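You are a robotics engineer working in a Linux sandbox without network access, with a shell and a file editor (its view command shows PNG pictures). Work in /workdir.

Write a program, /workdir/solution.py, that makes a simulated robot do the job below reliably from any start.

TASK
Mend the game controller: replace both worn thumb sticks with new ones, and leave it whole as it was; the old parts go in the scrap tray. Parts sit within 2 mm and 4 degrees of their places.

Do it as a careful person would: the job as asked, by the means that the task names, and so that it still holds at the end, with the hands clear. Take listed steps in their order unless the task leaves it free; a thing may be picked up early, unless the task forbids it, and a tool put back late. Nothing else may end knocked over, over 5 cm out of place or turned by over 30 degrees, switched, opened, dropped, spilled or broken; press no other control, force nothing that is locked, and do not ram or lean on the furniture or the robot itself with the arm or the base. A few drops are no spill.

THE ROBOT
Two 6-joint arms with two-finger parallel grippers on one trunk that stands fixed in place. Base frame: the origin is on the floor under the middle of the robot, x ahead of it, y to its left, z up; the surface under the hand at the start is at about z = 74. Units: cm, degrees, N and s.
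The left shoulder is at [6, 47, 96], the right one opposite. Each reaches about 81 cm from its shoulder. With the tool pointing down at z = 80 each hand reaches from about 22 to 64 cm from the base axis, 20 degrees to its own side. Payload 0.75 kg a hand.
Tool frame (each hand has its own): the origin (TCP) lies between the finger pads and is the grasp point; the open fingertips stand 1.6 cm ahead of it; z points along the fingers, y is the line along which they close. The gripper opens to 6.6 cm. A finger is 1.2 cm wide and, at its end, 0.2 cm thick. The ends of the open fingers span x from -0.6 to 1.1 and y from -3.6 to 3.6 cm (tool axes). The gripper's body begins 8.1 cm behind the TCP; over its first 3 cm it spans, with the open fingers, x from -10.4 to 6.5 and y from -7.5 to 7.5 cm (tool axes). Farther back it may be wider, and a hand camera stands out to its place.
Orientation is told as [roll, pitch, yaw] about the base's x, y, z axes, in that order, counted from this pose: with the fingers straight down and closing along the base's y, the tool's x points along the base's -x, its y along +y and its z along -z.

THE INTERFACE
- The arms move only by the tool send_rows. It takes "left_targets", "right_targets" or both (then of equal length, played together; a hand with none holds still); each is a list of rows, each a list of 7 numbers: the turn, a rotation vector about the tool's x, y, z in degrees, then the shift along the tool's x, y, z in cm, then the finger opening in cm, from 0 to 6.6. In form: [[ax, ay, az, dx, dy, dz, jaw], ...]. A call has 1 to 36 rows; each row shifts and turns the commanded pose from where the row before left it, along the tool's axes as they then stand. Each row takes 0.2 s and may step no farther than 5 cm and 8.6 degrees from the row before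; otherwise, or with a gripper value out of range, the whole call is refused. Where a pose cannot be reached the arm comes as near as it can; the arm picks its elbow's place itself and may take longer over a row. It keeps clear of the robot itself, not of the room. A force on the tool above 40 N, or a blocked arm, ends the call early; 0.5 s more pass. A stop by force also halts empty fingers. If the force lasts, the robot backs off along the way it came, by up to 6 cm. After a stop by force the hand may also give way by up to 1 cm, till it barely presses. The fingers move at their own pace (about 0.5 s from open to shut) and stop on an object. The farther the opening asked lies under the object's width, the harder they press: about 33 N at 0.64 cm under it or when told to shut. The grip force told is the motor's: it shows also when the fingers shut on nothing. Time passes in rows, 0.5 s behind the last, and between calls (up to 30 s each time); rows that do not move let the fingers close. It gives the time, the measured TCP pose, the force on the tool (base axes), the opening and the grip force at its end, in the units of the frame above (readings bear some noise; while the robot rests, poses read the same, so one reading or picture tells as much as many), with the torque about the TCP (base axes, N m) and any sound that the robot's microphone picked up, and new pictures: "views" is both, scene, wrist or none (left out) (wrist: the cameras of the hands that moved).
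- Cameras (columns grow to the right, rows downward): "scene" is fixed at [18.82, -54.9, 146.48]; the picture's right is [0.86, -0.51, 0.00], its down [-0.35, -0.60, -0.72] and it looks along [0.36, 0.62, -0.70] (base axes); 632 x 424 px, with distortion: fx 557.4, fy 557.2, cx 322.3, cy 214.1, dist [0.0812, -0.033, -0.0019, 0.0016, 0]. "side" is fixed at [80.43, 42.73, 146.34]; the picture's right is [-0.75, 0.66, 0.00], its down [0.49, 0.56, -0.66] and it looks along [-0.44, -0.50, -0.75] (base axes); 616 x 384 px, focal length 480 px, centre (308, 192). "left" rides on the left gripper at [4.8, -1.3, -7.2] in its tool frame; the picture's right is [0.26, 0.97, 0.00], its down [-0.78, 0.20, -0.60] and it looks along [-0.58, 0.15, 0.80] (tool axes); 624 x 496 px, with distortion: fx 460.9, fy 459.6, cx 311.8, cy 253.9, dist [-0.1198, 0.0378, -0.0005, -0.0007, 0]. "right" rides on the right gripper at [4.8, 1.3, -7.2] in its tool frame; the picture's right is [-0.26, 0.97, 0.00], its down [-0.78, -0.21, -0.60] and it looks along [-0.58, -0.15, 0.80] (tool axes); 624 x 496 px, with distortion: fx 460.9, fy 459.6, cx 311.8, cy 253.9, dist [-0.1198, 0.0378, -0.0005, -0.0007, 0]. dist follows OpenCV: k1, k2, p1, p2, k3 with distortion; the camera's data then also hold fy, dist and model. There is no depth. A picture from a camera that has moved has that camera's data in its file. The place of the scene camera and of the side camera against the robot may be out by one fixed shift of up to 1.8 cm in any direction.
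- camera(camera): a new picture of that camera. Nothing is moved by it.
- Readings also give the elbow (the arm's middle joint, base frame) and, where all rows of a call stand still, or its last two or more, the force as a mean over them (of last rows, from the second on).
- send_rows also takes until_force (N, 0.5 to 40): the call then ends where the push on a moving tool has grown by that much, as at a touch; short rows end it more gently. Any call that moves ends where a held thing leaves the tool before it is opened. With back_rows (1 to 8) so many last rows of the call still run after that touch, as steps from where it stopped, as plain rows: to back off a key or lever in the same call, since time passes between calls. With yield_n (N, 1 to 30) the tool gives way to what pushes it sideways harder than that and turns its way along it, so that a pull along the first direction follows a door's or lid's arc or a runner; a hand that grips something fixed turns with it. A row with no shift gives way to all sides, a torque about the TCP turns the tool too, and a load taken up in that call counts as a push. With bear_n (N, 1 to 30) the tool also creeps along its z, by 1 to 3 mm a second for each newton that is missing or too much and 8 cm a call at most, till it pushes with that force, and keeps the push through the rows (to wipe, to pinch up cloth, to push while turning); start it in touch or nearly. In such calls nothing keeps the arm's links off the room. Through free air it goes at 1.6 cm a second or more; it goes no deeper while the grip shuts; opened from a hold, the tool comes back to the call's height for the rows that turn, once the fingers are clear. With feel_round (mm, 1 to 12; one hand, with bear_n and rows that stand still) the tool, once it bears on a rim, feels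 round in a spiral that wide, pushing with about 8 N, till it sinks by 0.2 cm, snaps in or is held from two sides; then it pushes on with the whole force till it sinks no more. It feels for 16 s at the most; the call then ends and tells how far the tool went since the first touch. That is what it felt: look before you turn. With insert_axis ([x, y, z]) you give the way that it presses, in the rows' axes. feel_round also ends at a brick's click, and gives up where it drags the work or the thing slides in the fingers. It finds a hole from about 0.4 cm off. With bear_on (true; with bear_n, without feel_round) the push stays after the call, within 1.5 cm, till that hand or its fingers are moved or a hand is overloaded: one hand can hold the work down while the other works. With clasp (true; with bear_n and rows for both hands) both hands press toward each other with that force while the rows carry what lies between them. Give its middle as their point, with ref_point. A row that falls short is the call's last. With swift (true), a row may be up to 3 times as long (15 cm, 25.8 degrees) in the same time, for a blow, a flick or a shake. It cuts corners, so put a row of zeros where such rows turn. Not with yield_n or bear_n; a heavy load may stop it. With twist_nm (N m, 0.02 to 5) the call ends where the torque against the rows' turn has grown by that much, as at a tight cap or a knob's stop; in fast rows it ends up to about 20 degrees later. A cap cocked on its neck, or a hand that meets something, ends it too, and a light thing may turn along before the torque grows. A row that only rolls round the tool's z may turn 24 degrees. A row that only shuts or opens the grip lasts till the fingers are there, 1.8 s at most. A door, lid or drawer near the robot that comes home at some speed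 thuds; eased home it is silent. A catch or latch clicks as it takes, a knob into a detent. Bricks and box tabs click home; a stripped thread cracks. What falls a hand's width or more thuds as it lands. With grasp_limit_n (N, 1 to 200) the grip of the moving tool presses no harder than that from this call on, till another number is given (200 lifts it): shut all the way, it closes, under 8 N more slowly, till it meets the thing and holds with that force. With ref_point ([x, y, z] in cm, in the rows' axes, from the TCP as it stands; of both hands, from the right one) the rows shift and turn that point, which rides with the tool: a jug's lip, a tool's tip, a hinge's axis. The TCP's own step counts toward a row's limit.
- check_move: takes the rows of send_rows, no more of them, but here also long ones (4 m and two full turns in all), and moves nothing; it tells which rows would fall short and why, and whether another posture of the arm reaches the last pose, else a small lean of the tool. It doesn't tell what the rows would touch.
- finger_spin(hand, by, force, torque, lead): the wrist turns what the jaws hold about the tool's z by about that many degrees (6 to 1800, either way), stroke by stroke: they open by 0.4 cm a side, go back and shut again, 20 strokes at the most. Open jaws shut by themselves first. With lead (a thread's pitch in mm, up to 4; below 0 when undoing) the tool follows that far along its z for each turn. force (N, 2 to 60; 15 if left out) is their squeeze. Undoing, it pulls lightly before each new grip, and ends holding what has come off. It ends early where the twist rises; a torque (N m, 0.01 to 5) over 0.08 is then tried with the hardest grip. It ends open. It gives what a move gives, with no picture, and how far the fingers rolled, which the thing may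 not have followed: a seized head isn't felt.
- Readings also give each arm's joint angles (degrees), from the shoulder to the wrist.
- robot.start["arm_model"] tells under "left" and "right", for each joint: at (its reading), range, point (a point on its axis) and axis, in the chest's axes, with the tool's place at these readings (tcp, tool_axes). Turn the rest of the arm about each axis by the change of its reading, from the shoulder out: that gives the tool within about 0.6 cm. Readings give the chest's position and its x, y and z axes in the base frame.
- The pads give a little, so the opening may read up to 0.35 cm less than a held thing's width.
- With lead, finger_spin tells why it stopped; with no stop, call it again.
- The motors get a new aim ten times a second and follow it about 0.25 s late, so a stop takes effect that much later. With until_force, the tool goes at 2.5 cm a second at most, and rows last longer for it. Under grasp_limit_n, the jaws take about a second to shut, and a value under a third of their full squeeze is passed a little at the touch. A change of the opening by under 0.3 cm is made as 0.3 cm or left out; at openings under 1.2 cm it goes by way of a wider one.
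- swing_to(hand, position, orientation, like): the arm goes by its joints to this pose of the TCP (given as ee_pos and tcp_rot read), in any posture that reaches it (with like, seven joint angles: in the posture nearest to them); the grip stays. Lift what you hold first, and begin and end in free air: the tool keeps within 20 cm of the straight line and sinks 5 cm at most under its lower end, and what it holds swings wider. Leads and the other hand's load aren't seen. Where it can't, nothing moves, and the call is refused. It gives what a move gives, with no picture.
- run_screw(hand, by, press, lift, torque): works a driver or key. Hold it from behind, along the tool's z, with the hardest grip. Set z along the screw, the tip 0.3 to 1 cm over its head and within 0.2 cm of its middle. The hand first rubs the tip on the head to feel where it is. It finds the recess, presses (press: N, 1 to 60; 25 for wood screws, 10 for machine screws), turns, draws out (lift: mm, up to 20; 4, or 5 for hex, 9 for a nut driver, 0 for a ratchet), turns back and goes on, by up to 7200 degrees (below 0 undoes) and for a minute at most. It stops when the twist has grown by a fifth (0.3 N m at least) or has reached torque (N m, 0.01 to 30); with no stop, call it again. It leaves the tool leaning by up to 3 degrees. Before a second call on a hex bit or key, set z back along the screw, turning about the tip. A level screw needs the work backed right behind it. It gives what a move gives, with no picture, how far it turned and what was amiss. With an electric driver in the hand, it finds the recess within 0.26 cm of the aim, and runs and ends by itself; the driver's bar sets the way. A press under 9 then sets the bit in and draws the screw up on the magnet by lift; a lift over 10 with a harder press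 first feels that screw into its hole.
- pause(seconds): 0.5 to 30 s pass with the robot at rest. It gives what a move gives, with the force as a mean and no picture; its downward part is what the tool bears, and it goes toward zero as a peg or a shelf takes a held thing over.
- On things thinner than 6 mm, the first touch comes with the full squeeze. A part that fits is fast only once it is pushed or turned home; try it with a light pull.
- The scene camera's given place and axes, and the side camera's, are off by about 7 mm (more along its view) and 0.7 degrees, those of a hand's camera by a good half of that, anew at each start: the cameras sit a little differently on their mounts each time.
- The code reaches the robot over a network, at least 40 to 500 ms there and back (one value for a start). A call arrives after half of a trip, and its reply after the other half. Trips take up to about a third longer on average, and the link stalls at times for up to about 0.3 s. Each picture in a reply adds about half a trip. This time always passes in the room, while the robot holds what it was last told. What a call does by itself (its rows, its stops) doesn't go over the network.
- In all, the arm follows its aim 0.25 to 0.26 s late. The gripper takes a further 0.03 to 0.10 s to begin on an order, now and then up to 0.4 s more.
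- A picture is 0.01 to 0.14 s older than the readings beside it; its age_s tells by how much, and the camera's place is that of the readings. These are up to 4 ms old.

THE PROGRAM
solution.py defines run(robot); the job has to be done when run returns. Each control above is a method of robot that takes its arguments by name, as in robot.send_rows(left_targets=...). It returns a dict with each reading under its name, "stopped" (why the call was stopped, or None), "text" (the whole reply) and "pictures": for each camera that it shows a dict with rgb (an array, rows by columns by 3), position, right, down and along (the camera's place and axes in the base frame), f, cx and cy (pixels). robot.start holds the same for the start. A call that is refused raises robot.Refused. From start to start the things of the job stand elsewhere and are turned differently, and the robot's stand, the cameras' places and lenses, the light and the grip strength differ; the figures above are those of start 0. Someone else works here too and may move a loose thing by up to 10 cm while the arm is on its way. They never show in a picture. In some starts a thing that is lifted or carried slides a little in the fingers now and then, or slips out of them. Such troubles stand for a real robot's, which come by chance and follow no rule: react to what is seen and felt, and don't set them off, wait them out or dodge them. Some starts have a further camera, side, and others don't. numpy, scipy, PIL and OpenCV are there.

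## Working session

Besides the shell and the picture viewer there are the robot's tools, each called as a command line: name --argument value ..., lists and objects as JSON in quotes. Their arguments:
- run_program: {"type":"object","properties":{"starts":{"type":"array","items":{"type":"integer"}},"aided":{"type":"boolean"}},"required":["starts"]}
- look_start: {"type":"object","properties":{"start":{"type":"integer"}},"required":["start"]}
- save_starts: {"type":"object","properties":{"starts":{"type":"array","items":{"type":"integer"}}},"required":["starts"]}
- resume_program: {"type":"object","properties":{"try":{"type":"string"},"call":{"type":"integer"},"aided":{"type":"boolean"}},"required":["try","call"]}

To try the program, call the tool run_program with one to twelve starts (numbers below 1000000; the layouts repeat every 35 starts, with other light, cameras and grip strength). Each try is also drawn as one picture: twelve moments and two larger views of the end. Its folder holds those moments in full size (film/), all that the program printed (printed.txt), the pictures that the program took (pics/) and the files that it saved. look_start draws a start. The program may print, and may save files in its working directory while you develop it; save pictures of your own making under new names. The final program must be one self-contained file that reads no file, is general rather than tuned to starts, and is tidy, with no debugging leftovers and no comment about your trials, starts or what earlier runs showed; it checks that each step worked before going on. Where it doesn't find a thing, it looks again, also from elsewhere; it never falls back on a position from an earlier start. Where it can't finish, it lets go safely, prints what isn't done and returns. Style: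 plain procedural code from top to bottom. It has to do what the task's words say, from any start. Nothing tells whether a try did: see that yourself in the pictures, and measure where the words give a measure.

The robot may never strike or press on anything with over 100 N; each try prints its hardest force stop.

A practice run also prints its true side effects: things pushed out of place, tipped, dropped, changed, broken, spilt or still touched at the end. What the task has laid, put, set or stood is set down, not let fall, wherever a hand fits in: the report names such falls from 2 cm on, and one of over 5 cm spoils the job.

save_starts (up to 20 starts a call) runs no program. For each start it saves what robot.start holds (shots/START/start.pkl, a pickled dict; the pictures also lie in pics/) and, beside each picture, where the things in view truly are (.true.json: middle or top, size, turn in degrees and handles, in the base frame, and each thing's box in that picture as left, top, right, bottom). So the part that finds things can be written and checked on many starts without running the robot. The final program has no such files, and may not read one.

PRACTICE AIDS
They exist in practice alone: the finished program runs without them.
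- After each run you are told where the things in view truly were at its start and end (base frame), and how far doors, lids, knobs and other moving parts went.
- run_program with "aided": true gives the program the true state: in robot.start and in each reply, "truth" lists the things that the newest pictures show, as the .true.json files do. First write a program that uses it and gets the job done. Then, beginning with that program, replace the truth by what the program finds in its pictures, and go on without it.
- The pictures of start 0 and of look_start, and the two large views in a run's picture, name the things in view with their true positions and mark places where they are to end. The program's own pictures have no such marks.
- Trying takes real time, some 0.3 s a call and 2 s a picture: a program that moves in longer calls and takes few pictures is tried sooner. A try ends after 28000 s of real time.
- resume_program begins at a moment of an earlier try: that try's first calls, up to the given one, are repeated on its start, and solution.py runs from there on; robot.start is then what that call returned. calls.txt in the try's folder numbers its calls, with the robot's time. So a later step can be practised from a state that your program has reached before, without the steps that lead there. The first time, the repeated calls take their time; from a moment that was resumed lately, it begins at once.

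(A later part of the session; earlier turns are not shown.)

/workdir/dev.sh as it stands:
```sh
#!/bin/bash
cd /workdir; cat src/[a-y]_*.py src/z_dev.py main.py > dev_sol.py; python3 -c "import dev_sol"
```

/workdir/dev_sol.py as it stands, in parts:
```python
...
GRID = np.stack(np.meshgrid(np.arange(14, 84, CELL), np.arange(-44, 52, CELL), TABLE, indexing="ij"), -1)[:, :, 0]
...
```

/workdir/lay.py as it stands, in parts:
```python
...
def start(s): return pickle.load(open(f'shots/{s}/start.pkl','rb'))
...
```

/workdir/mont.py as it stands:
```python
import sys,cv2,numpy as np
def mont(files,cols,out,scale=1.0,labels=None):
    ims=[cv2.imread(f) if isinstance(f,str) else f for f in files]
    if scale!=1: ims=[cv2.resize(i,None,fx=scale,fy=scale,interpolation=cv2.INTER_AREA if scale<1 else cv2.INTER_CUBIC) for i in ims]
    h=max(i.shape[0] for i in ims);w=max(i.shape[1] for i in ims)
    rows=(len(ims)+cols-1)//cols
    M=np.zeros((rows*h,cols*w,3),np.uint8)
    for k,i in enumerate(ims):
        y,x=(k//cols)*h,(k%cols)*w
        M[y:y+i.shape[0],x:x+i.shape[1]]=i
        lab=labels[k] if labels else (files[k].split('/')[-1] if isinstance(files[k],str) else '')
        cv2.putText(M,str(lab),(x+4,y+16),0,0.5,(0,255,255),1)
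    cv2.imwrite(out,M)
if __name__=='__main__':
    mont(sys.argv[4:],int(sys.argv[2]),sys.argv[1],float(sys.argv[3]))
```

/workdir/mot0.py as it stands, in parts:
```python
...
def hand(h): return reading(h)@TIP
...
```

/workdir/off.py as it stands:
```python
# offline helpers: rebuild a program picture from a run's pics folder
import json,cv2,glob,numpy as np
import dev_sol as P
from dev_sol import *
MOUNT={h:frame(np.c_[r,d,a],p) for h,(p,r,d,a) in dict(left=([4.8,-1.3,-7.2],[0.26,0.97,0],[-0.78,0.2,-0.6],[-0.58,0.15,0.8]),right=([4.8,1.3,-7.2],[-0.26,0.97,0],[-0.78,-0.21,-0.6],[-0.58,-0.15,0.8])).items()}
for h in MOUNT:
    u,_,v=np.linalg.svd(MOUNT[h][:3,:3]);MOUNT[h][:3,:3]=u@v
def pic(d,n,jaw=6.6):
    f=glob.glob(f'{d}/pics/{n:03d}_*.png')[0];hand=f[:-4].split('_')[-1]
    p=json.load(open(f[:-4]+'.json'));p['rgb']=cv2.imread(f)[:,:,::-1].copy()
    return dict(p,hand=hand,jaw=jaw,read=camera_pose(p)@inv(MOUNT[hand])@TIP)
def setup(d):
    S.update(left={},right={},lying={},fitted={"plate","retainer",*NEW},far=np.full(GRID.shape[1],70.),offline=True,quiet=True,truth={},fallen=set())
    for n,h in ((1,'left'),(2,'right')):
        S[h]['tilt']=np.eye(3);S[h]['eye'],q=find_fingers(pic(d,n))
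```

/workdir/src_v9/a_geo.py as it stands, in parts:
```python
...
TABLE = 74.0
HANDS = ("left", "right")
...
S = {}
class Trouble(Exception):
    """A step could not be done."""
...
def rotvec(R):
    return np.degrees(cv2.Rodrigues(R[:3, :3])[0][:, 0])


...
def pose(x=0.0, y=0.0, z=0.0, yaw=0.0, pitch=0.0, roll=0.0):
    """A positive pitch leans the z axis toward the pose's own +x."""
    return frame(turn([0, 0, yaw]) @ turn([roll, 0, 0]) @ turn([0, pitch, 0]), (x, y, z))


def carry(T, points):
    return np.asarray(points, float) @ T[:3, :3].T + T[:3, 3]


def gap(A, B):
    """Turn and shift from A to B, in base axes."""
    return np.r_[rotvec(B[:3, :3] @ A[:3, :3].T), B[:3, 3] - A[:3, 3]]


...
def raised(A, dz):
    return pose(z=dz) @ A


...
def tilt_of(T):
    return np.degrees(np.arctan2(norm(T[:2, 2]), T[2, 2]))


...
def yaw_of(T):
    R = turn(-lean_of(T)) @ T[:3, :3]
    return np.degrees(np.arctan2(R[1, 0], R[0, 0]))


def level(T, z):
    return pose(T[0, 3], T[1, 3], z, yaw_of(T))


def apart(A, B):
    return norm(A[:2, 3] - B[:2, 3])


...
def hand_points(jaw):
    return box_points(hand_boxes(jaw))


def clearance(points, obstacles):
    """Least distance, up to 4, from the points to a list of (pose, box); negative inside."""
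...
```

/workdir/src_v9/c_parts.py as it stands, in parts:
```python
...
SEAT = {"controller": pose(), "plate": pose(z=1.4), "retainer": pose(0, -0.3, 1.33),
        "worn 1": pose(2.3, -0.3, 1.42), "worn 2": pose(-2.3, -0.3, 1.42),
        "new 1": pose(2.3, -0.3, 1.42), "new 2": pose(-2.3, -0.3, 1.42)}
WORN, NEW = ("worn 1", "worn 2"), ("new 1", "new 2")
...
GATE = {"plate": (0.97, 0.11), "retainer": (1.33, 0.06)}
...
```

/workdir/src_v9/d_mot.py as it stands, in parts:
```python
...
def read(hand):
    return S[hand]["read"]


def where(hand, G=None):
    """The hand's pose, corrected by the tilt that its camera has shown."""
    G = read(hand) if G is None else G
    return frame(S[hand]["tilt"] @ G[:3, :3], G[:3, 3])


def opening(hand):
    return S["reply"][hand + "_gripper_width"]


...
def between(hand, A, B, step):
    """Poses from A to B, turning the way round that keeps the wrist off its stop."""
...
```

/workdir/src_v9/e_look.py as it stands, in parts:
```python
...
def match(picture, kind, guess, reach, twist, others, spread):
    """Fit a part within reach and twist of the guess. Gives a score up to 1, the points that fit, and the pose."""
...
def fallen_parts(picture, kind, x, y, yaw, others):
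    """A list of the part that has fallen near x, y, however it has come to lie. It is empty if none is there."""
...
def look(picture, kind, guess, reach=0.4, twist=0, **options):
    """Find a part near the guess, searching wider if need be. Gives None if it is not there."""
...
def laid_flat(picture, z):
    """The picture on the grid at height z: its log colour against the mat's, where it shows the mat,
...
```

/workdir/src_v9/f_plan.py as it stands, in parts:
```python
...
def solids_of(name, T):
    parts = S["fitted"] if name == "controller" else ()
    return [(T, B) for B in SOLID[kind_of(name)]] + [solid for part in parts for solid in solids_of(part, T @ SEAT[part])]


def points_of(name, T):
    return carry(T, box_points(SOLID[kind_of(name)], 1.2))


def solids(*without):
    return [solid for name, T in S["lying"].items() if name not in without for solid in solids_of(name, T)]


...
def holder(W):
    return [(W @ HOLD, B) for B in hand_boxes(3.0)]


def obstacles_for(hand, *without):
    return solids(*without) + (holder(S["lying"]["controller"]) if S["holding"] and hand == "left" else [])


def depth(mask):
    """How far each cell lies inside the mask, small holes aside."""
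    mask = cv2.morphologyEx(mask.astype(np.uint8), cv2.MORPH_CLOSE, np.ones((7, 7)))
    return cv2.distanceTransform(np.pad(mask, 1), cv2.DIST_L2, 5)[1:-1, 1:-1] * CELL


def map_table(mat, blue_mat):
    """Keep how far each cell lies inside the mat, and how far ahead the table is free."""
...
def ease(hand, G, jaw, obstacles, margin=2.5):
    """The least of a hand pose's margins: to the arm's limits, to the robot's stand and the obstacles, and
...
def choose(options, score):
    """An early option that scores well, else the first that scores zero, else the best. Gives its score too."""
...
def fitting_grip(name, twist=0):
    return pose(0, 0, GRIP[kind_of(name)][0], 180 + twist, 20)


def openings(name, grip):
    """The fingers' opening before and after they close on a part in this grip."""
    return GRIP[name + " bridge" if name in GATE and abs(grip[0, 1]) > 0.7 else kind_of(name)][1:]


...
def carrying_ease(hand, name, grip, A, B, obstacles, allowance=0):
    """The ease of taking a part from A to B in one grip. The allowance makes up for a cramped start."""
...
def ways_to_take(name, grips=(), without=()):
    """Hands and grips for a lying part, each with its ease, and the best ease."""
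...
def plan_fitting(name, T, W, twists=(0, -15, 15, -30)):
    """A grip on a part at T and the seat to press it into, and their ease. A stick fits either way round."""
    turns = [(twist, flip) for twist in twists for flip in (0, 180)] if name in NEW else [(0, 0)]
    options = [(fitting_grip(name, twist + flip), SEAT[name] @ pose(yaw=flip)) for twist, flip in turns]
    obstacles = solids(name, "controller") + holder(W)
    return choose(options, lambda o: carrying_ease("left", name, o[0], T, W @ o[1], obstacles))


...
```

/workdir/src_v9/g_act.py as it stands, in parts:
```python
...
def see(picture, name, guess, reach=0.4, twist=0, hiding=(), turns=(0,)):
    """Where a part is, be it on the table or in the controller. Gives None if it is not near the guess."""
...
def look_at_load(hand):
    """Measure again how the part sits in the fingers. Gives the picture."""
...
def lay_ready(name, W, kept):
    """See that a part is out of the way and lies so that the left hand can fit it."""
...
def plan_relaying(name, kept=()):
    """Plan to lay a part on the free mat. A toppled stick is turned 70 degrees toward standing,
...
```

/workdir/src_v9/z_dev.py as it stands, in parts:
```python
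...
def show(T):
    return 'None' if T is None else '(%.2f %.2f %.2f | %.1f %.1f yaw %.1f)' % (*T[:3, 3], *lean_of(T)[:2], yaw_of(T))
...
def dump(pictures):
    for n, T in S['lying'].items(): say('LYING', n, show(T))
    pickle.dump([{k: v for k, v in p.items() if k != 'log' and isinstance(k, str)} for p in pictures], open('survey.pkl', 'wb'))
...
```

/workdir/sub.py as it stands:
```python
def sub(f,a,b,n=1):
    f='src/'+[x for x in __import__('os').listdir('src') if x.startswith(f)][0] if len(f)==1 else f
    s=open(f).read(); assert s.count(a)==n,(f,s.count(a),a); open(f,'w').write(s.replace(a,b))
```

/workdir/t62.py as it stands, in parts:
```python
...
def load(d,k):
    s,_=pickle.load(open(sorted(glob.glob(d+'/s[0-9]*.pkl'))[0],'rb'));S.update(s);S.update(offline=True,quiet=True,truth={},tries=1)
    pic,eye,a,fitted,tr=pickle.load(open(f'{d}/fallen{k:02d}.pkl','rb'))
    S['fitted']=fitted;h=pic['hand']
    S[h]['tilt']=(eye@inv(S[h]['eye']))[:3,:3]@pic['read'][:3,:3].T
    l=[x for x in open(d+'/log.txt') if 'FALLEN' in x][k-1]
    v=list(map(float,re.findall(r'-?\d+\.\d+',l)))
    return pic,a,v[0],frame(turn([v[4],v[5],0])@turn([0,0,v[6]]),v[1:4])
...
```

View /workdir/v/a.png

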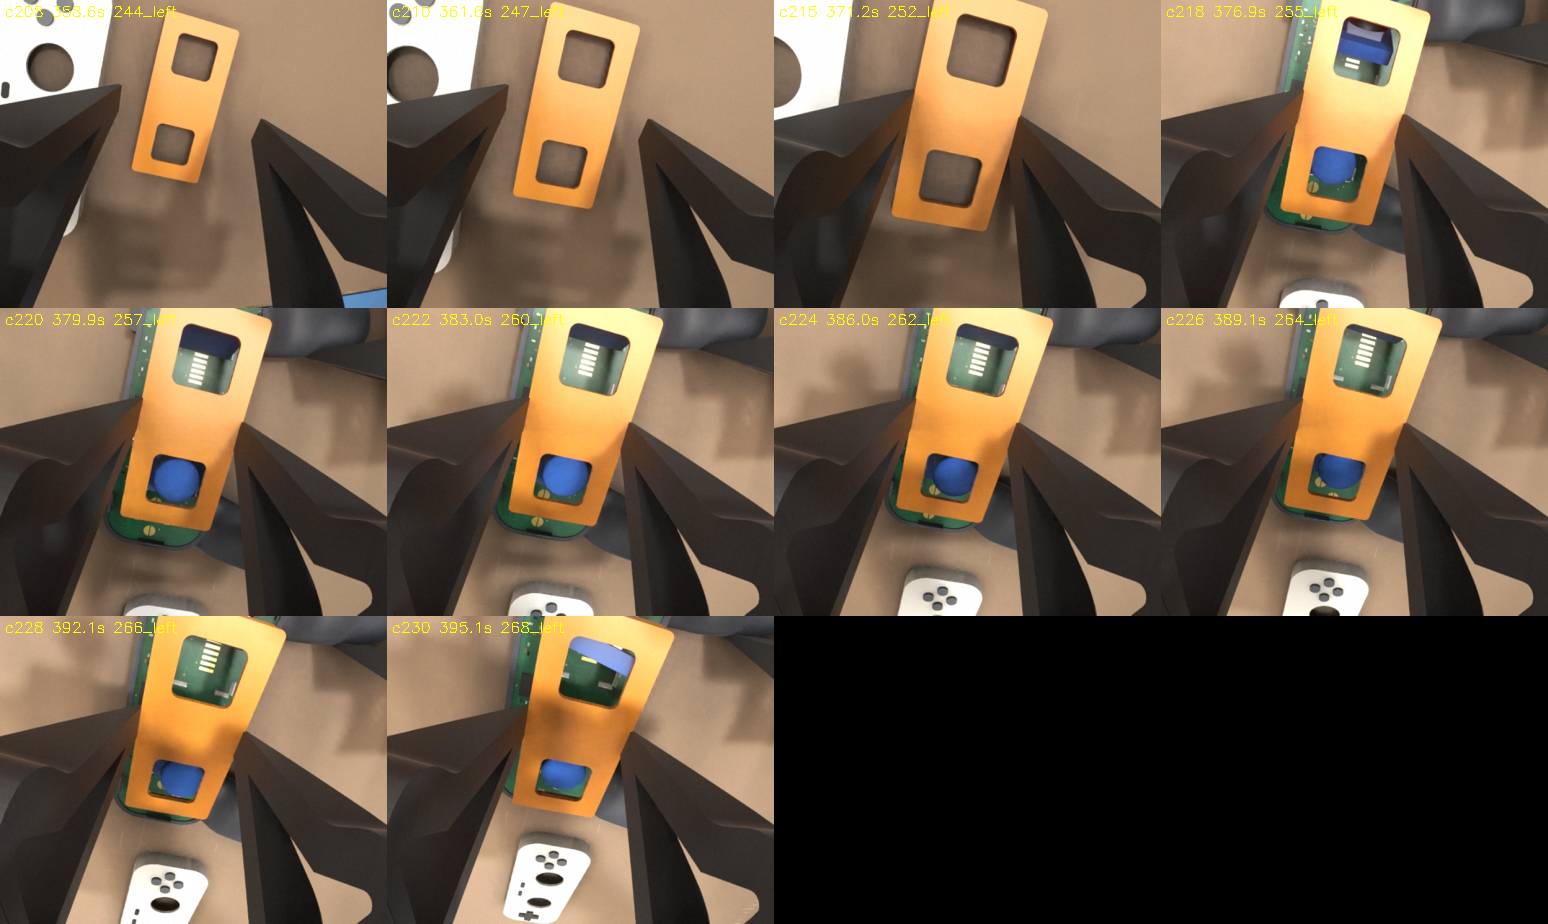

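```bash
cd /workdir && python3 - <<'E'
import re,glob,numpy as np
rows=[]
for f in sorted(glob.glob('runs/0[345]*/log.txt')):
    L=open(f).read().split('\n');cur=None;last=None;seq=[]
    for l in L:
        m=re.match(r'FIT (\w+)',l)
        if m: cur=m[1];seq=[];rows.append((f[5:17],cur,seq));felt=False
        if 'HOME' in l or l.startswith('====='): cur=None
        if cur:
            m=re.match(r'\s+see#\d+ l (\w+) (\d+)/(\d+).*hand in it \((\S+) (\S+) (\S+) \| (\S+) (\S+) yaw',l)
            if m and m[1]==cur: last=(float(m[6]),round(np.hypot(float(m[7]),float(m[8]))-20,1),round(int(m[2])/int(m[3]),2))
            if l.startswith('   OFF'): seq.append(('o',*last))
            if l.startswith('   FELT'): seq.append(('f',*last))
for k in ('retainer','plate','new'):
    R=[r for r in rows if r[1]==k and r[2]]
    z=np.array([max(s[1] for s in r[2] if s[0]=='o') for r in R]);a=np.array([max(abs(s[2]) for s in r[2] if s[0]=='o') for r in R])
    af=np.array([max([abs(s[2]) for s in r[2] if s[0]=='f'],default=0) for r in R]);q=np.array([min(s[3] for s in r[2] if s[0]=='o') for r in R])
    print(k,len(R),'\n z',np.sort(z)[-14:],'\n a',np.sort(a)[-14:],'\n a felt',np.sort(af)[-14:],'\n q',np.sort(q)[:8])
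    for r in R:
        if k!='new' and (max(s[1] for s in r[2])>(0.6 if k=='retainer' else 0.85) or max(abs(s[2]) for s in r[2])>7): print('   ',r[0],[s[:3] for s in r[2]][:9])
E
cat > t77.py <<'E'
from off import *
import time
d='runs/074_start274'
setup(d);S['fitted']={*NEW,'retainer'};S['holding']=False
at=lambda x,y,a:pose(x,y,TABLE,a)
S['lying']={'controller':at(40.7,-0.6,-104)@pose(0,2.37),'worn 1':at(54.3,6.6,-85),'worn 2':at(51.1,2,-62),'tray':at(48.8,-27,-90)}
S['mat']=depth((GRID[...,0]>23)&(GRID[...,0]<66)&(abs(GRID[...,1]+5)<29))
out=[]
for n in (431,434,436):
    p=pic(d,n);F=fallen_parts(p,'plate',38,4,-100,[]);W=look(p,'board',S['lying']['controller'],2.5,8,others=[('plate',F[0])])
    print(n,show(F[0]),show(W),W is not None and show(inv(W)@F[0]));out.append((F[0],W))
import pickle;pickle.dump((dict(S),out),open('/tmp/s274.pkl','wb'))
S['lying']['plate']=T=out[1][0]
takes,best=ways_to_take('plate');print(best)
for h,g,v in sorted(takes,key=lambda t:-t[2])[:8]:
    G=T@g;pts=carry(G,hand_points(openings('plate',g)[0]))
    print(h,show(g),round(v,1),round(ease(h,G,4.2,[]),1),[round(clearance(pts,[s]),1) for s in solids_of('controller',S['lying']['controller'])[:4]])
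E
python3 t77.py
```

```text
431 (37.88 4.32 75.94 | -2.0 -19.7 yaw -94.8) (42.71 -1.80 75.48 | 0.5 -0.1 yaw -103.8) (-4.79 -6.15 0.43 | 19.6 2.3 yaw 9.1)
434 (37.80 3.95 76.10 | -2.5 -19.6 yaw -94.7) (42.43 -1.60 75.12 | -0.6 -0.5 yaw -103.8) (-4.29 -5.80 1.07 | 19.0 2.7 yaw 9.0)
436 (37.54 4.30 76.03 | -1.7 -19.1 yaw -94.8) (42.26 -1.51 75.06 | -0.1 -0.3 yaw -103.8) (-4.50 -5.97 1.01 | 18.6 2.9 yaw 9.0)
0.926966996948325
left (0.00 0.00 0.50 | -0.0 0.0 yaw 0.0) 0.9 2.6 [np.float64(1.9), np.float64(1.4), 4.0, 4.0]
left (0.00 0.00 0.50 | -0.0 20.0 yaw 0.0) 0.7 2.6 [np.float64(1.7), np.float64(1.2), 4.0, 4.0]
right (0.00 0.00 0.50 | 0.0 20.0 yaw 180.0) 0.7 1.3 [np.float64(1.7), np.float64(1.2), 4.0, 4.0]
right (0.00 0.00 0.50 | -0.0 0.0 yaw 180.0) 0.1 0.4 [np.float64(1.9), np.float64(1.4), 4.0, 4.0]
left (0.00 0.00 0.50 | -0.0 -20.0 yaw 0.0) -0.9 -0.9 [np.float64(1.8), np.float64(1.2), 4.0, 4.0]
left (0.00 0.00 0.50 | -0.0 0.0 yaw 180.0) -0.9 -0.9 [np.float64(1.9), np.float64(1.4), 4.0, 4.0]
left (0.00 0.00 0.50 | -0.0 -20.0 yaw 180.0) -1.0 -1.0 [np.float64(1.8), np.float64(1.2), 4.0, 4.0]
left (0.00 0.00 0.65 | -0.0 -35.0 yaw 180.0) -1.1 -1.1 [np.float64(1.8), np.float64(1.2), 4.0, 4.0]
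Traceback (most recent call last):
  File "<stdin>", line 11, in <module>
ZeroDivisionError: division by zero
```

```bash
cd /workdir && python3 - <<'E'
import re,glob,numpy as np
rows=[]
for f in sorted(glob.glob('runs/0[345]*/log.txt')):
    L=open(f).read().split('\n');cur=None;last=None;seq=[]
    for l in L:
        m=re.match(r'FIT (\w+)',l)
        if m: cur=m[1];seq=[];rows.append((f[5:17],cur,seq));felt=False
        if 'HOME' in l or l.startswith('====='): cur=None
        if cur:
            m=re.match(r'\s+see#\d+ l (\w+) (\d+)/(\d+).*hand in it \((\S+) (\S+) (\S+) \| (\S+) (\S+) yaw',l)
            if m and m[1]==cur: last=(float(m[6]),round(float(np.hypot(float(m[7]),float(m[8])))-20,1),round(int(m[2])/max(1,int(m[3])),2))
            if l.startswith('   OFF'): seq.append(('o',*last))
            if l.startswith('   FELT'): seq.append(('f',*last))
for k in ('retainer','plate','new'):
    R=[r for r in rows if r[1]==k and r[2]]
    z=np.array([max(s[1] for s in r[2] if s[0]=='o') for r in R]);a=np.array([max(abs(s[2]) for s in r[2] if s[0]=='o') for r in R])
    af=np.array([max([abs(s[2]) for s in r[2] if s[0]=='f'],default=0) for r in R]);q=np.array([min(s[3] for s in r[2] if s[0]=='o') for r in R])
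    print(k,len(R),'\n z',np.sort(z)[-14:],'\n a',np.sort(a)[-14:],'\n a felt',np.sort(af)[-14:],'\n q',np.sort(q)[:8])
    for r in R:
        if k!='new' and (max(s[1] for s in r[2])>(0.6 if k=='retainer' else 0.85) or max(abs(s[2]) for s in r[2])>7): print('   ',r[0],[s[:3] for s in r[2]][:9])
E
cat > t78.py <<'E'
from off import *
import time,pickle
d='runs/074_start274'
s,out=pickle.load(open('/tmp/s274.pkl','rb'));S.update(s)
p=pic(d,400);W=look(p,'board',S['lying']['controller'],2.5,8,others=[('retainer',S['lying']['controller']@SEAT['retainer'])]);print('W',show(W),rotvec(S['left']['tilt']))
S['lying']['controller']=W
pics=[pic(d,int(f.split('/')[-1][:3])) for f in sorted(glob.glob(d+'/pics/0[0-3]*_[lr]*.png'))[2:]][2:12]
map_table(*np.any([laid_flat(q,0)[1:] for q in pics],axis=0))
for n in (431,434):
    T=S['lying']['plate']=fallen_parts(pic(d,n),'plate',38,4,-100,[])[0];print(show(T),show(inv(W)@T))
    takes,best=ways_to_take('plate');print(best)
    for h,g,v in sorted(takes,key=lambda t:-t[2])[:6]:
        G=T@g;pts=carry(G,hand_points(openings('plate',g)[0]))
        print(h,show(g),round(v,1),round(ease(h,G,4.2,[]),1),[round(float(clearance(pts,[s])),1) for s in solids_of('controller',S['lying']['controller'])[:12]],tilt_of(G).round())
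    t=time.time();pl,v=plan_relaying('plate');print(v,pl and (pl[0],show(pl[1]),show(pl[2])),time.time()-t)
E
python3 t78.py
```

```text
retainer 45 
 z [0.33 0.34 0.34 0.35 0.37 0.37 0.39 0.42 0.44 0.44 0.47 0.53 0.71 0.83] 
 a [0.5 0.5 0.5 0.5 0.5 0.6 0.6 0.6 0.7 0.7 0.8 1.  1.1 7.8] 
 a felt [2.2 2.2 2.4 2.4 2.4 2.4 2.5 2.6 3.  3.4 3.6 3.6 4.8 8.1] 
 q [0.88 0.89 0.89 0.89 0.89 0.89 0.89 0.9 ]
    031_start112 [('o', 0.37, 0.0), ('o', 0.35, -0.2), ('o', 0.7, 0.4), ('o', 0.71, 0.5), ('o', 0.71, 0.5), ('f', 0.75, 2.5)]
    049_start138 [('o', 0.44, 0.5), ('o', 0.43, 0.5), ('o', 0.43, 0.5), ('o', 0.43, 0.5), ('o', 0.44, 0.6), ('o', 0.43, 0.5), ('o', 0.43, 0.5), ('f', 0.34, -1.9), ('f', 0.31, -2.1)]
    049_start164 [('o', 0.82, 0.8), ('o', 0.83, 0.9), ('o', 0.82, 1.1), ('o', 0.81, 1.0), ('f', 0.83, 2.6)]
plate 48 
 z [0.53 0.53 0.55 0.57 0.58 0.58 0.59 0.62 0.62 0.63 0.8  0.87 0.89 1.16] 
 a [ 0.4  0.4  0.5  0.5  0.5  0.5  0.5  0.5  0.6  0.7  0.8  0.8 13.4 22.5] 
 a felt [ 1.7  1.8  1.8  2.   2.   2.2  2.2  2.4  2.4  2.5  2.5  4.2 20.3 33.3] 
 q [0.85 0.85 0.86 0.86 0.86 0.86 0.87 0.87]
    035_start113 [('o', 0.34, -0.5), ('o', 0.33, -0.5), ('o', 0.33, -0.5), ('f', 0.31, 10.1), ('o', 0.26, 9.9), ('o', 0.28, 13.3), ('o', 0.28, 13.3), ('o', 0.27, 13.3), ('o', 0.27, 13.4)]
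    035_start113 [('o', 0.38, -0.5), ('o', 0.38, -0.6), ('o', 0.38, -0.5), ('f', 0.29, 10.6), ('o', 0.01, 10.9), ('o', 0.0, 16.0), ('o', 0.0, 16.0), ('o', 0.0, 16.0), ('o', 0.0, 16.1)]
    035_start123 [('o', 0.87, 0.8), ('o', 0.86, 0.8), ('o', 0.86, 0.8), ('o', 0.86, 0.8), ('f', 0.82, 1.3)]
    048_start135 [('o', 0.89, 0.7), ('o', 0.89, 0.7), ('f', 0.81, 2.5)]
    051_start208 [('o', 1.15, 0.8), ('o', 1.16, 0.8), ('o', 1.15, 0.8), ('o', 1.15, 0.8), ('o', 1.15, 0.7), ('o', 1.15, 0.8), ('o', 1.15, 0.7), ('f', 1.13, 2.2)]
new 92 
 z [1.07 1.07 1.07 1.08 1.1  1.1  1.12 1.13 1.15 1.15 1.17 1.2  1.41 1.68] 
 a [ 1.   1.   1.1  1.2  1.2  1.2  1.3  1.9  3.6  4.1  4.3  5.4  7.  12.8] 
 a felt [ 1.4  1.5  1.5  1.7  1.8  1.9  2.7  3.5  3.7  4.3  4.8  5.3  6.8 12.2] 
 q [0.55 0.79 0.79 0.82 0.85 0.85 0.85 0.85]
W (40.90 0.82 74.48 | 0.0 -0.0 yaw -98.2) [ 1.76 -1.3   0.03]
(38.48 5.12 75.79 | -0.2 -21.1 yaw -95.1) (-3.91 -3.00 1.31 | 20.9 2.8 yaw 3.1)
-2.2261656412547146
right (0.00 0.00 0.65 | -0.0 35.0 yaw 0.0) -2.2 -2.2 [0.9, -0.7, 1.8, 0.6, 2.9, 1.4, 1.5, 2.5, 0.8, -0.1, -0.1, 0.3] 42.0
right (0.00 -0.55 0.65 | -20.0 -0.0 yaw -90.0) -2.8 -2.8 [0.3, -0.5, 4.0, 0.6, 2.3, 1.7, 1.8, 2.4, 1.3, 1.2, 0.9, 1.5] 2.0
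left (0.00 0.00 0.65 | -0.0 35.0 yaw 0.0) -3.3 -3.3 [0.9, -0.7, 1.8, 0.6, 2.9, 1.4, 1.5, 2.5, 0.8, -0.1, -0.1, 0.3] 42.0
left (-0.00 -0.55 0.65 | -20.0 0.0 yaw 90.0) -3.9 2.6 [0.3, -0.5, 4.0, 0.6, 2.3, 1.7, 1.8, 2.4, 1.3, 1.2, 0.9, 1.5] 2.0
left (0.00 -0.55 0.65 | -20.0 -0.0 yaw -90.0) -3.9 2.6 [0.3, -0.5, 4.0, 0.6, 2.3, 1.7, 1.8, 2.4, 1.3, 1.2, 0.9, 1.5] 2.0
right (-0.00 -0.55 0.65 | -20.0 0.0 yaw 90.0) -4.3 -4.3 [0.3, -0.5, 4.0, 0.6, 2.3, 1.7, 1.8, 2.4, 1.3, 1.2, 0.9, 1.5] 2.0
-2.2261656412547146 None 0.07500362396240234
(38.47 5.05 75.78 | -0.3 -21.0 yaw -95.0) (-3.84 -3.00 1.30 | 20.8 2.7 yaw 3.2)
-2.2013420710150977
right (0.00 0.00 0.65 | -0.0 35.0 yaw 0.0) -2.2 -2.2 [0.9, -0.6, 1.8, 0.6, 2.9, 1.4, 1.5, 2.5, 0.8, -0.1, -0.1, 0.2] 41.0
right (0.00 -0.55 0.65 | -20.0 -0.0 yaw -90.0) -2.8 -2.8 [0.3, -0.5, 4.0, 0.6, 2.2, 1.6, 1.8, 2.3, 1.2, 1.2, 0.9, 1.5] 2.0
left (0.00 0.00 0.65 | -0.0 35.0 yaw 0.0) -3.4 -3.4 [0.9, -0.6, 1.8, 0.6, 2.9, 1.4, 1.5, 2.5, 0.8, -0.1, -0.1, 0.2] 41.0
left (-0.00 -0.55 0.65 | -20.0 0.0 yaw 90.0) -4.0 2.6 [0.3, -0.5, 4.0, 0.6, 2.2, 1.6, 1.8, 2.3, 1.2, 1.2, 0.9, 1.5] 2.0
left (0.00 -0.55 0.65 | -20.0 -0.0 yaw -90.0) -4.0 2.6 [0.3, -0.5, 4.0, 0.6, 2.2, 1.6, 1.8, 2.3, 1.2, 1.2, 0.9, 1.5] 2.0
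right (-0.00 -0.55 0.65 | -20.0 0.0 yaw 90.0) -4.3 -4.3 [0.3, -0.5, 4.0, 0.6, 2.2, 1.6, 1.8, 2.3, 1.2, 1.2, 0.9, 1.5] 2.0
-2.2013420710150977 None 0.09346127510070801
```

```bash
cd /workdir && cat > t79.py <<'E'
from off import *
import time,pickle
d='runs/074_start274'
s,out=pickle.load(open('/tmp/s274.pkl','rb'));S.update(s)
W=S['lying']['controller']
for n,jaw in ((391,3.6),(394,3.6),(400,4.8),(404,6.6),(409,6.6),(411,6.6),(413,6.6),(416,5.3),(419,5.3),(422,0),(431,6.6)):
    p=pic(d,n,jaw);H=where('left',p['read']);print(n,'hand',show(H))
    if n in (400,409,419,422,431):
        for G in (W,pose(40.9,0.8,74.5,-98)):
            r=look(p,'retainer',raised(G@SEAT['retainer'],0.4),1.5,8);print('     ret',r is not None and show(r@inv(SEAT['retainer'])))
    if n in (411,413,416,419):
        T=look(p,'plate',(H@inv(fitting_grip('plate')) if n>413 else level(H@inv(fitting_grip('plate')),74.3)),1.5*(n<416),4,askew=4);print('     plate',show(T),T is not None and show(inv(T)@H))
E
python3 t79.py; sed -n 358,388p runs/074_start274/calls.txt | tr '\n' ';'; python3 - <<'E'
from mont import mont
d='runs/074_start274/pics/'
mont([d+f'{n}_left.png' for n in (400,409,416,419,422,431)],3,'v/a.png',0.8,['400','409','416','419','422','431'])
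E
```

```text
391 hand (40.77 0.81 78.33 | -24.7 5.5 yaw 80.9)
394 hand (40.86 0.58 76.04 | -25.8 5.1 yaw 81.4)
400 hand (40.95 0.95 81.20 | -23.9 5.3 yaw 80.3)
     ret (40.66 0.67 74.50 | -0.3 0.7 yaw -98.1)
     ret (40.66 0.67 74.50 | -0.3 0.7 yaw -98.1)
404 hand (28.57 14.30 80.08 | -17.0 16.1 yaw 48.1)
409 hand (28.77 20.69 102.27 | -33.9 7.7 yaw 80.6)
     ret False
     ret False
411 hand (28.12 8.29 79.28 | -16.5 16.0 yaw 47.6)
     plate (27.61 7.75 74.42 | -0.9 2.3 yaw -132.0) (-0.55 -0.08 4.88 | 0.2 -20.8 yaw 179.4)
413 hand (27.64 7.82 76.96 | -15.8 16.1 yaw 47.8)
     plate (27.69 7.80 74.40 | -0.9 2.2 yaw -132.0) (0.12 -0.11 2.56 | -0.4 -20.4 yaw 179.6)
416 hand (27.76 7.76 74.84 | -15.9 15.9 yaw 47.9)
     plate (27.79 7.83 74.39 | -1.0 2.2 yaw -131.9) (0.09 0.01 0.45 | -0.3 -20.3 yaw 179.7)
419 hand (39.53 1.73 78.44 | -19.5 8.2 yaw 79.9)
     ret (43.70 -1.62 74.24 | -0.0 0.0 yaw -102.1)
     ret (43.70 -1.62 74.24 | -0.0 -0.0 yaw -102.1)
     plate (39.57 2.34 78.00 | 21.7 2.2 yaw -106.6) (0.41 0.06 0.63 | 5.3 -41.2 yaw -175.5)
422 hand (42.50 -0.15 79.17 | -45.3 -0.5 yaw 89.0)
     ret (43.46 -0.99 74.65 | -0.3 0.3 yaw -101.9)
     ret (43.46 -0.99 74.66 | -0.3 0.3 yaw -101.9)
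431 hand (41.50 7.92 102.16 | -34.9 6.3 yaw 80.6)
     ret (42.30 -1.47 75.11 | 0.1 -0.0 yaw -103.6)
     ret (42.30 -1.46 75.11 | 0.1 -0.0 yaw -103.6)
358 579.9 s camera;359 581.5 s send_rows;360 584.4 s send_rows;361 584.4 s camera;362 587.6 s send_rows;363 588.9 s send_rows;364 591.1 s send_rows;365 594.3 s send_rows;366 594.4 s camera;367 598.4 s send_rows;368 598.4 s camera;369 600.9 s send_rows;370 601.0 s camera;371 603.5 s send_rows;372 604.8 s send_rows;373 604.9 s camera;374 606.5 s send_rows;375 609.3 s send_rows;376 609.4 s camera;377 613.6 s send_rows;378 613.7 s camera;379 615.1 s send_rows;380 616.4 s send_rows;381 618.8 s send_rows;382 620.2 s send_rows;383 621.5 s send_rows;384 624.3 s send_rows;385 631.1 s send_rows;386 633.9 s send_rows;387 634.0 s camera;388 666.0 s send_rows;
```

View /workdir/v/a.png

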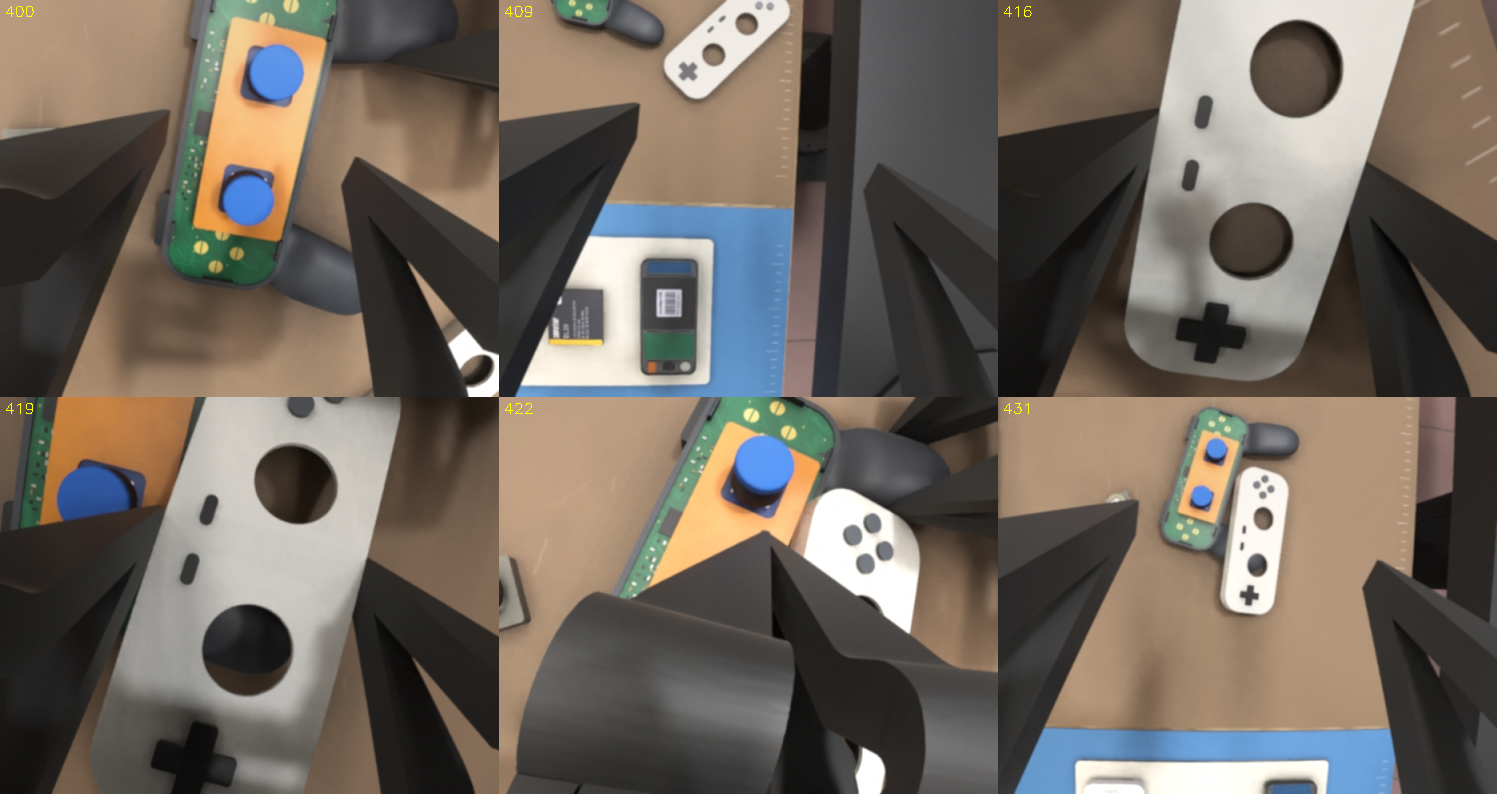

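```bash
cd /workdir && python3 - <<'E'
from sub import sub
sub('f','''def obstacles_for(hand, *without):
    return solids(*without) + (holder(S["lying"]["controller"]) if S["holding"] and hand == "left" else [])
''','''def other_hand(hand):
    return holder(S["lying"]["controller"]) if S["holding"] and hand == "left" else []
''')
sub('f','''def carrying_ease(hand, name, grip, A, B, obstacles, allowance=0):
    """The ease of taking a part from A to B in one grip. The allowance makes up for a cramped start."""
    jaw, width = openings(name, grip)
''','''def carrying_ease(hand, name, grip, A, B, around, holding, allowance=0):
    """The ease of taking a part from A to B in one grip, over the things around and past the holding hand.
    The allowance makes up for a cramped start."""
    (jaw, width), obstacles = openings(name, grip), around + holding
''')
sub('f','''    return least if least < -2 else min(least + allowance, end)
''','''    if least < -2:
        return least
    room = clearance(np.concatenate([points_of(name, raised(G @ inv(grip), -1.5)) for G in way]), holding) - 0.7
    return min(least + allowance, end, room, 4 * room)
''')
sub('f','''    T, obstacles = S["lying"][name], {hand: obstacles_for(hand, name, *without) for hand in HANDS}
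''','''    T, obstacles = S["lying"][name], {hand: solids(name, *without) + other_hand(hand) for hand in HANDS}
''')
sub('f','''    T, obstacles = S["lying"][name], {hand: obstacles_for(hand, name) for hand in HANDS}
''','''    T, around = S["lying"][name], solids(name)
''')
sub('f','carrying_ease(o[0], name, o[1], T, o[2], obstacles[o[0]], allowance))','carrying_ease(o[0], name, o[1], T, o[2], around, other_hand(o[0]), allowance))')
sub('f','''    yaws, obstacles = yaw_of(W) + np.array([0, -30, 15, -60, -85]), solids("controller") + holder(W)
''','''    yaws, obstacles = yaw_of(W) + np.array([0, -30, 15, -60, -85]), (solids("controller"), holder(W))
''')
sub('f','W @ SEAT[name], T, obstacles))','W @ SEAT[name], T, *obstacles))')
sub('f','''    obstacles = solids(name, "controller") + holder(W)
    return choose(options, lambda o: carrying_ease("left", name, o[0], T, W @ o[1], obstacles))
''','''    obstacles = solids(name, "controller"), holder(W)
    return choose(options, lambda o: carrying_ease("left", name, o[0], T, W @ o[1], *obstacles))
''')
sub('g','    obstacles = obstacles_for(hand)\n','    obstacles = solids() + other_hand(hand)\n')
sub('g','''    S[hand].update(load=name, width=opening(hand), held=inv(where(hand)) @ (T if seen is None else seen))
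''','''    held = inv(where(hand)) @ (T if seen is None else seen)
    S[hand].update(load=name, width=opening(hand), held=held, gripped=held)
''')
sub('g','''        S[hand]["held"] = inv(where(hand)) @ T
    return picture
''','''        S[hand]["held"] = inv(where(hand)) @ T
    S[hand]["firm"] = T is not None and norm(gap(S[hand]["gripped"], S[hand]["held"])[:3]) < 6
    return picture
''')
sub('h','''        picture = look_at_load("left")
        if name == "plate":
''','''        picture = look_at_load("left")
        if name in GATE and not in_place and not S["left"]["firm"]:
            raise Trouble(f"the {name} has turned in the fingers")
        if name == "plate":
''')
sub('g','''            S["missed"].discard(name)
            return
''','''            S["missed"].discard(name)
            if name in S["fallen"] - {"controller"}:
                check_controller(picture)
            return
''')
sub('g','''def search(name):''','''def check_controller(picture):
    """Keep the controller's place up to date, as a mishap may have pushed it."""
    W = S["lying"]["controller"]
    seen = see(picture, "controller", W, 4, 8)
    if seen is not None and apart(seen, W) > 1.5:
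        S["lying"]["controller"] = level(seen, W[2, 3])


def search(name):''')
E
./dev.sh; grep -n "obstacles_for" src/*.py; cat > t80.py <<'E'
from off import *
import time,pickle,dev_sol as P
d='runs/074_start274'
s,out=pickle.load(open('/tmp/s274.pkl','rb'));S.update(s)
W=S['lying']['controller']=pose(40.66,0.67,74.5,-98.1);S['holding']=True
pics=[pic(d,int(f.split('/')[-1][:3])) for f in sorted(glob.glob(d+'/pics/0[0-3]*_[lr]*.png'))[2:]][2:12]
map_table(*np.any([laid_flat(q,0)[1:] for q in pics],axis=0))
T=S['lying']['plate']=pose(27.79,7.83,74.39,-131.9);g=fitting_grip('plate')
way=between('left',raised(T@g,3.5),raised(W@SEAT['plate']@g,3),1.5)
print('plate vs holder on the way',[round(float(clearance(points_of('plate',G@inv(g)),holder(W))),1) for G in way])
print('fit ease',plan_fitting('plate',T,W)[1])
def fake(name,plan,v):
    print('  SHIFT',name,v,plan and (plan[0],show(plan[1]),show(plan[2])))
    if v<-2: raise Trouble('no way')
    S['lying'][name]=plan[2]
P.shift=fake
t=time.time();lay_ready('plate',W,holder(W));print(time.time()-t,plan_fitting('plate',S['lying']['plate'],W)[1])
S['holding']=False
for n in (431,434):
    S['lying']['controller']=W;p=pic(d,n)
    T=S['lying']['plate']=fallen_parts(p,'plate',38,4,-100,[])[0];t=time.time();check_controller(p);print(show(T),show(S['lying']['controller']),time.time()-t)
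    t=time.time();pl,v=plan_relaying('plate');print(ways_to_take('plate')[1],v,pl and (pl[0],show(pl[1]),show(pl[2])),time.time()-t)
E
python3 t80.py
```

```text
plate vs holder on the way [1.1, 0.3, -0.6, -0.4, -0.6, -0.8, -0.5, -0.3, 1.3, 2.3]
fit ease -5.78099816448221
  SHIFT plate 0.13649209503553195 ('left', '(0.00 0.00 0.50 | -0.0 -20.0 yaw 180.0)', '(29.00 11.50 74.00 | -0.0 0.0 yaw -128.1)')
  SHIFT plate -99 None
Traceback (most recent call last):
  File "/workdir/t80.py", line 17, in <module>
    t=time.time();lay_ready('plate',W,holder(W));print(time.time()-t,plan_fitting('plate',S['lying']['plate'],W)[1])
                  ~~~~~~~~~^^^^^^^^^^^^^^^^^^^^^
  File "/workdir/dev_sol.py", line 1397, in lay_ready
    shift(name, *plan_in_stages(name, spots, yaws))
    ~~~~~^^^^^^^^^^^^^^^^^^^^^^^^^^^^^^^^^^^^^^^^^^
  File "/workdir/t80.py", line 14, in fake
    if v<-2: raise Trouble('no way')
             ^^^^^^^^^^^^^^^^^^^^^^^
dev_sol.Trouble: no way
```

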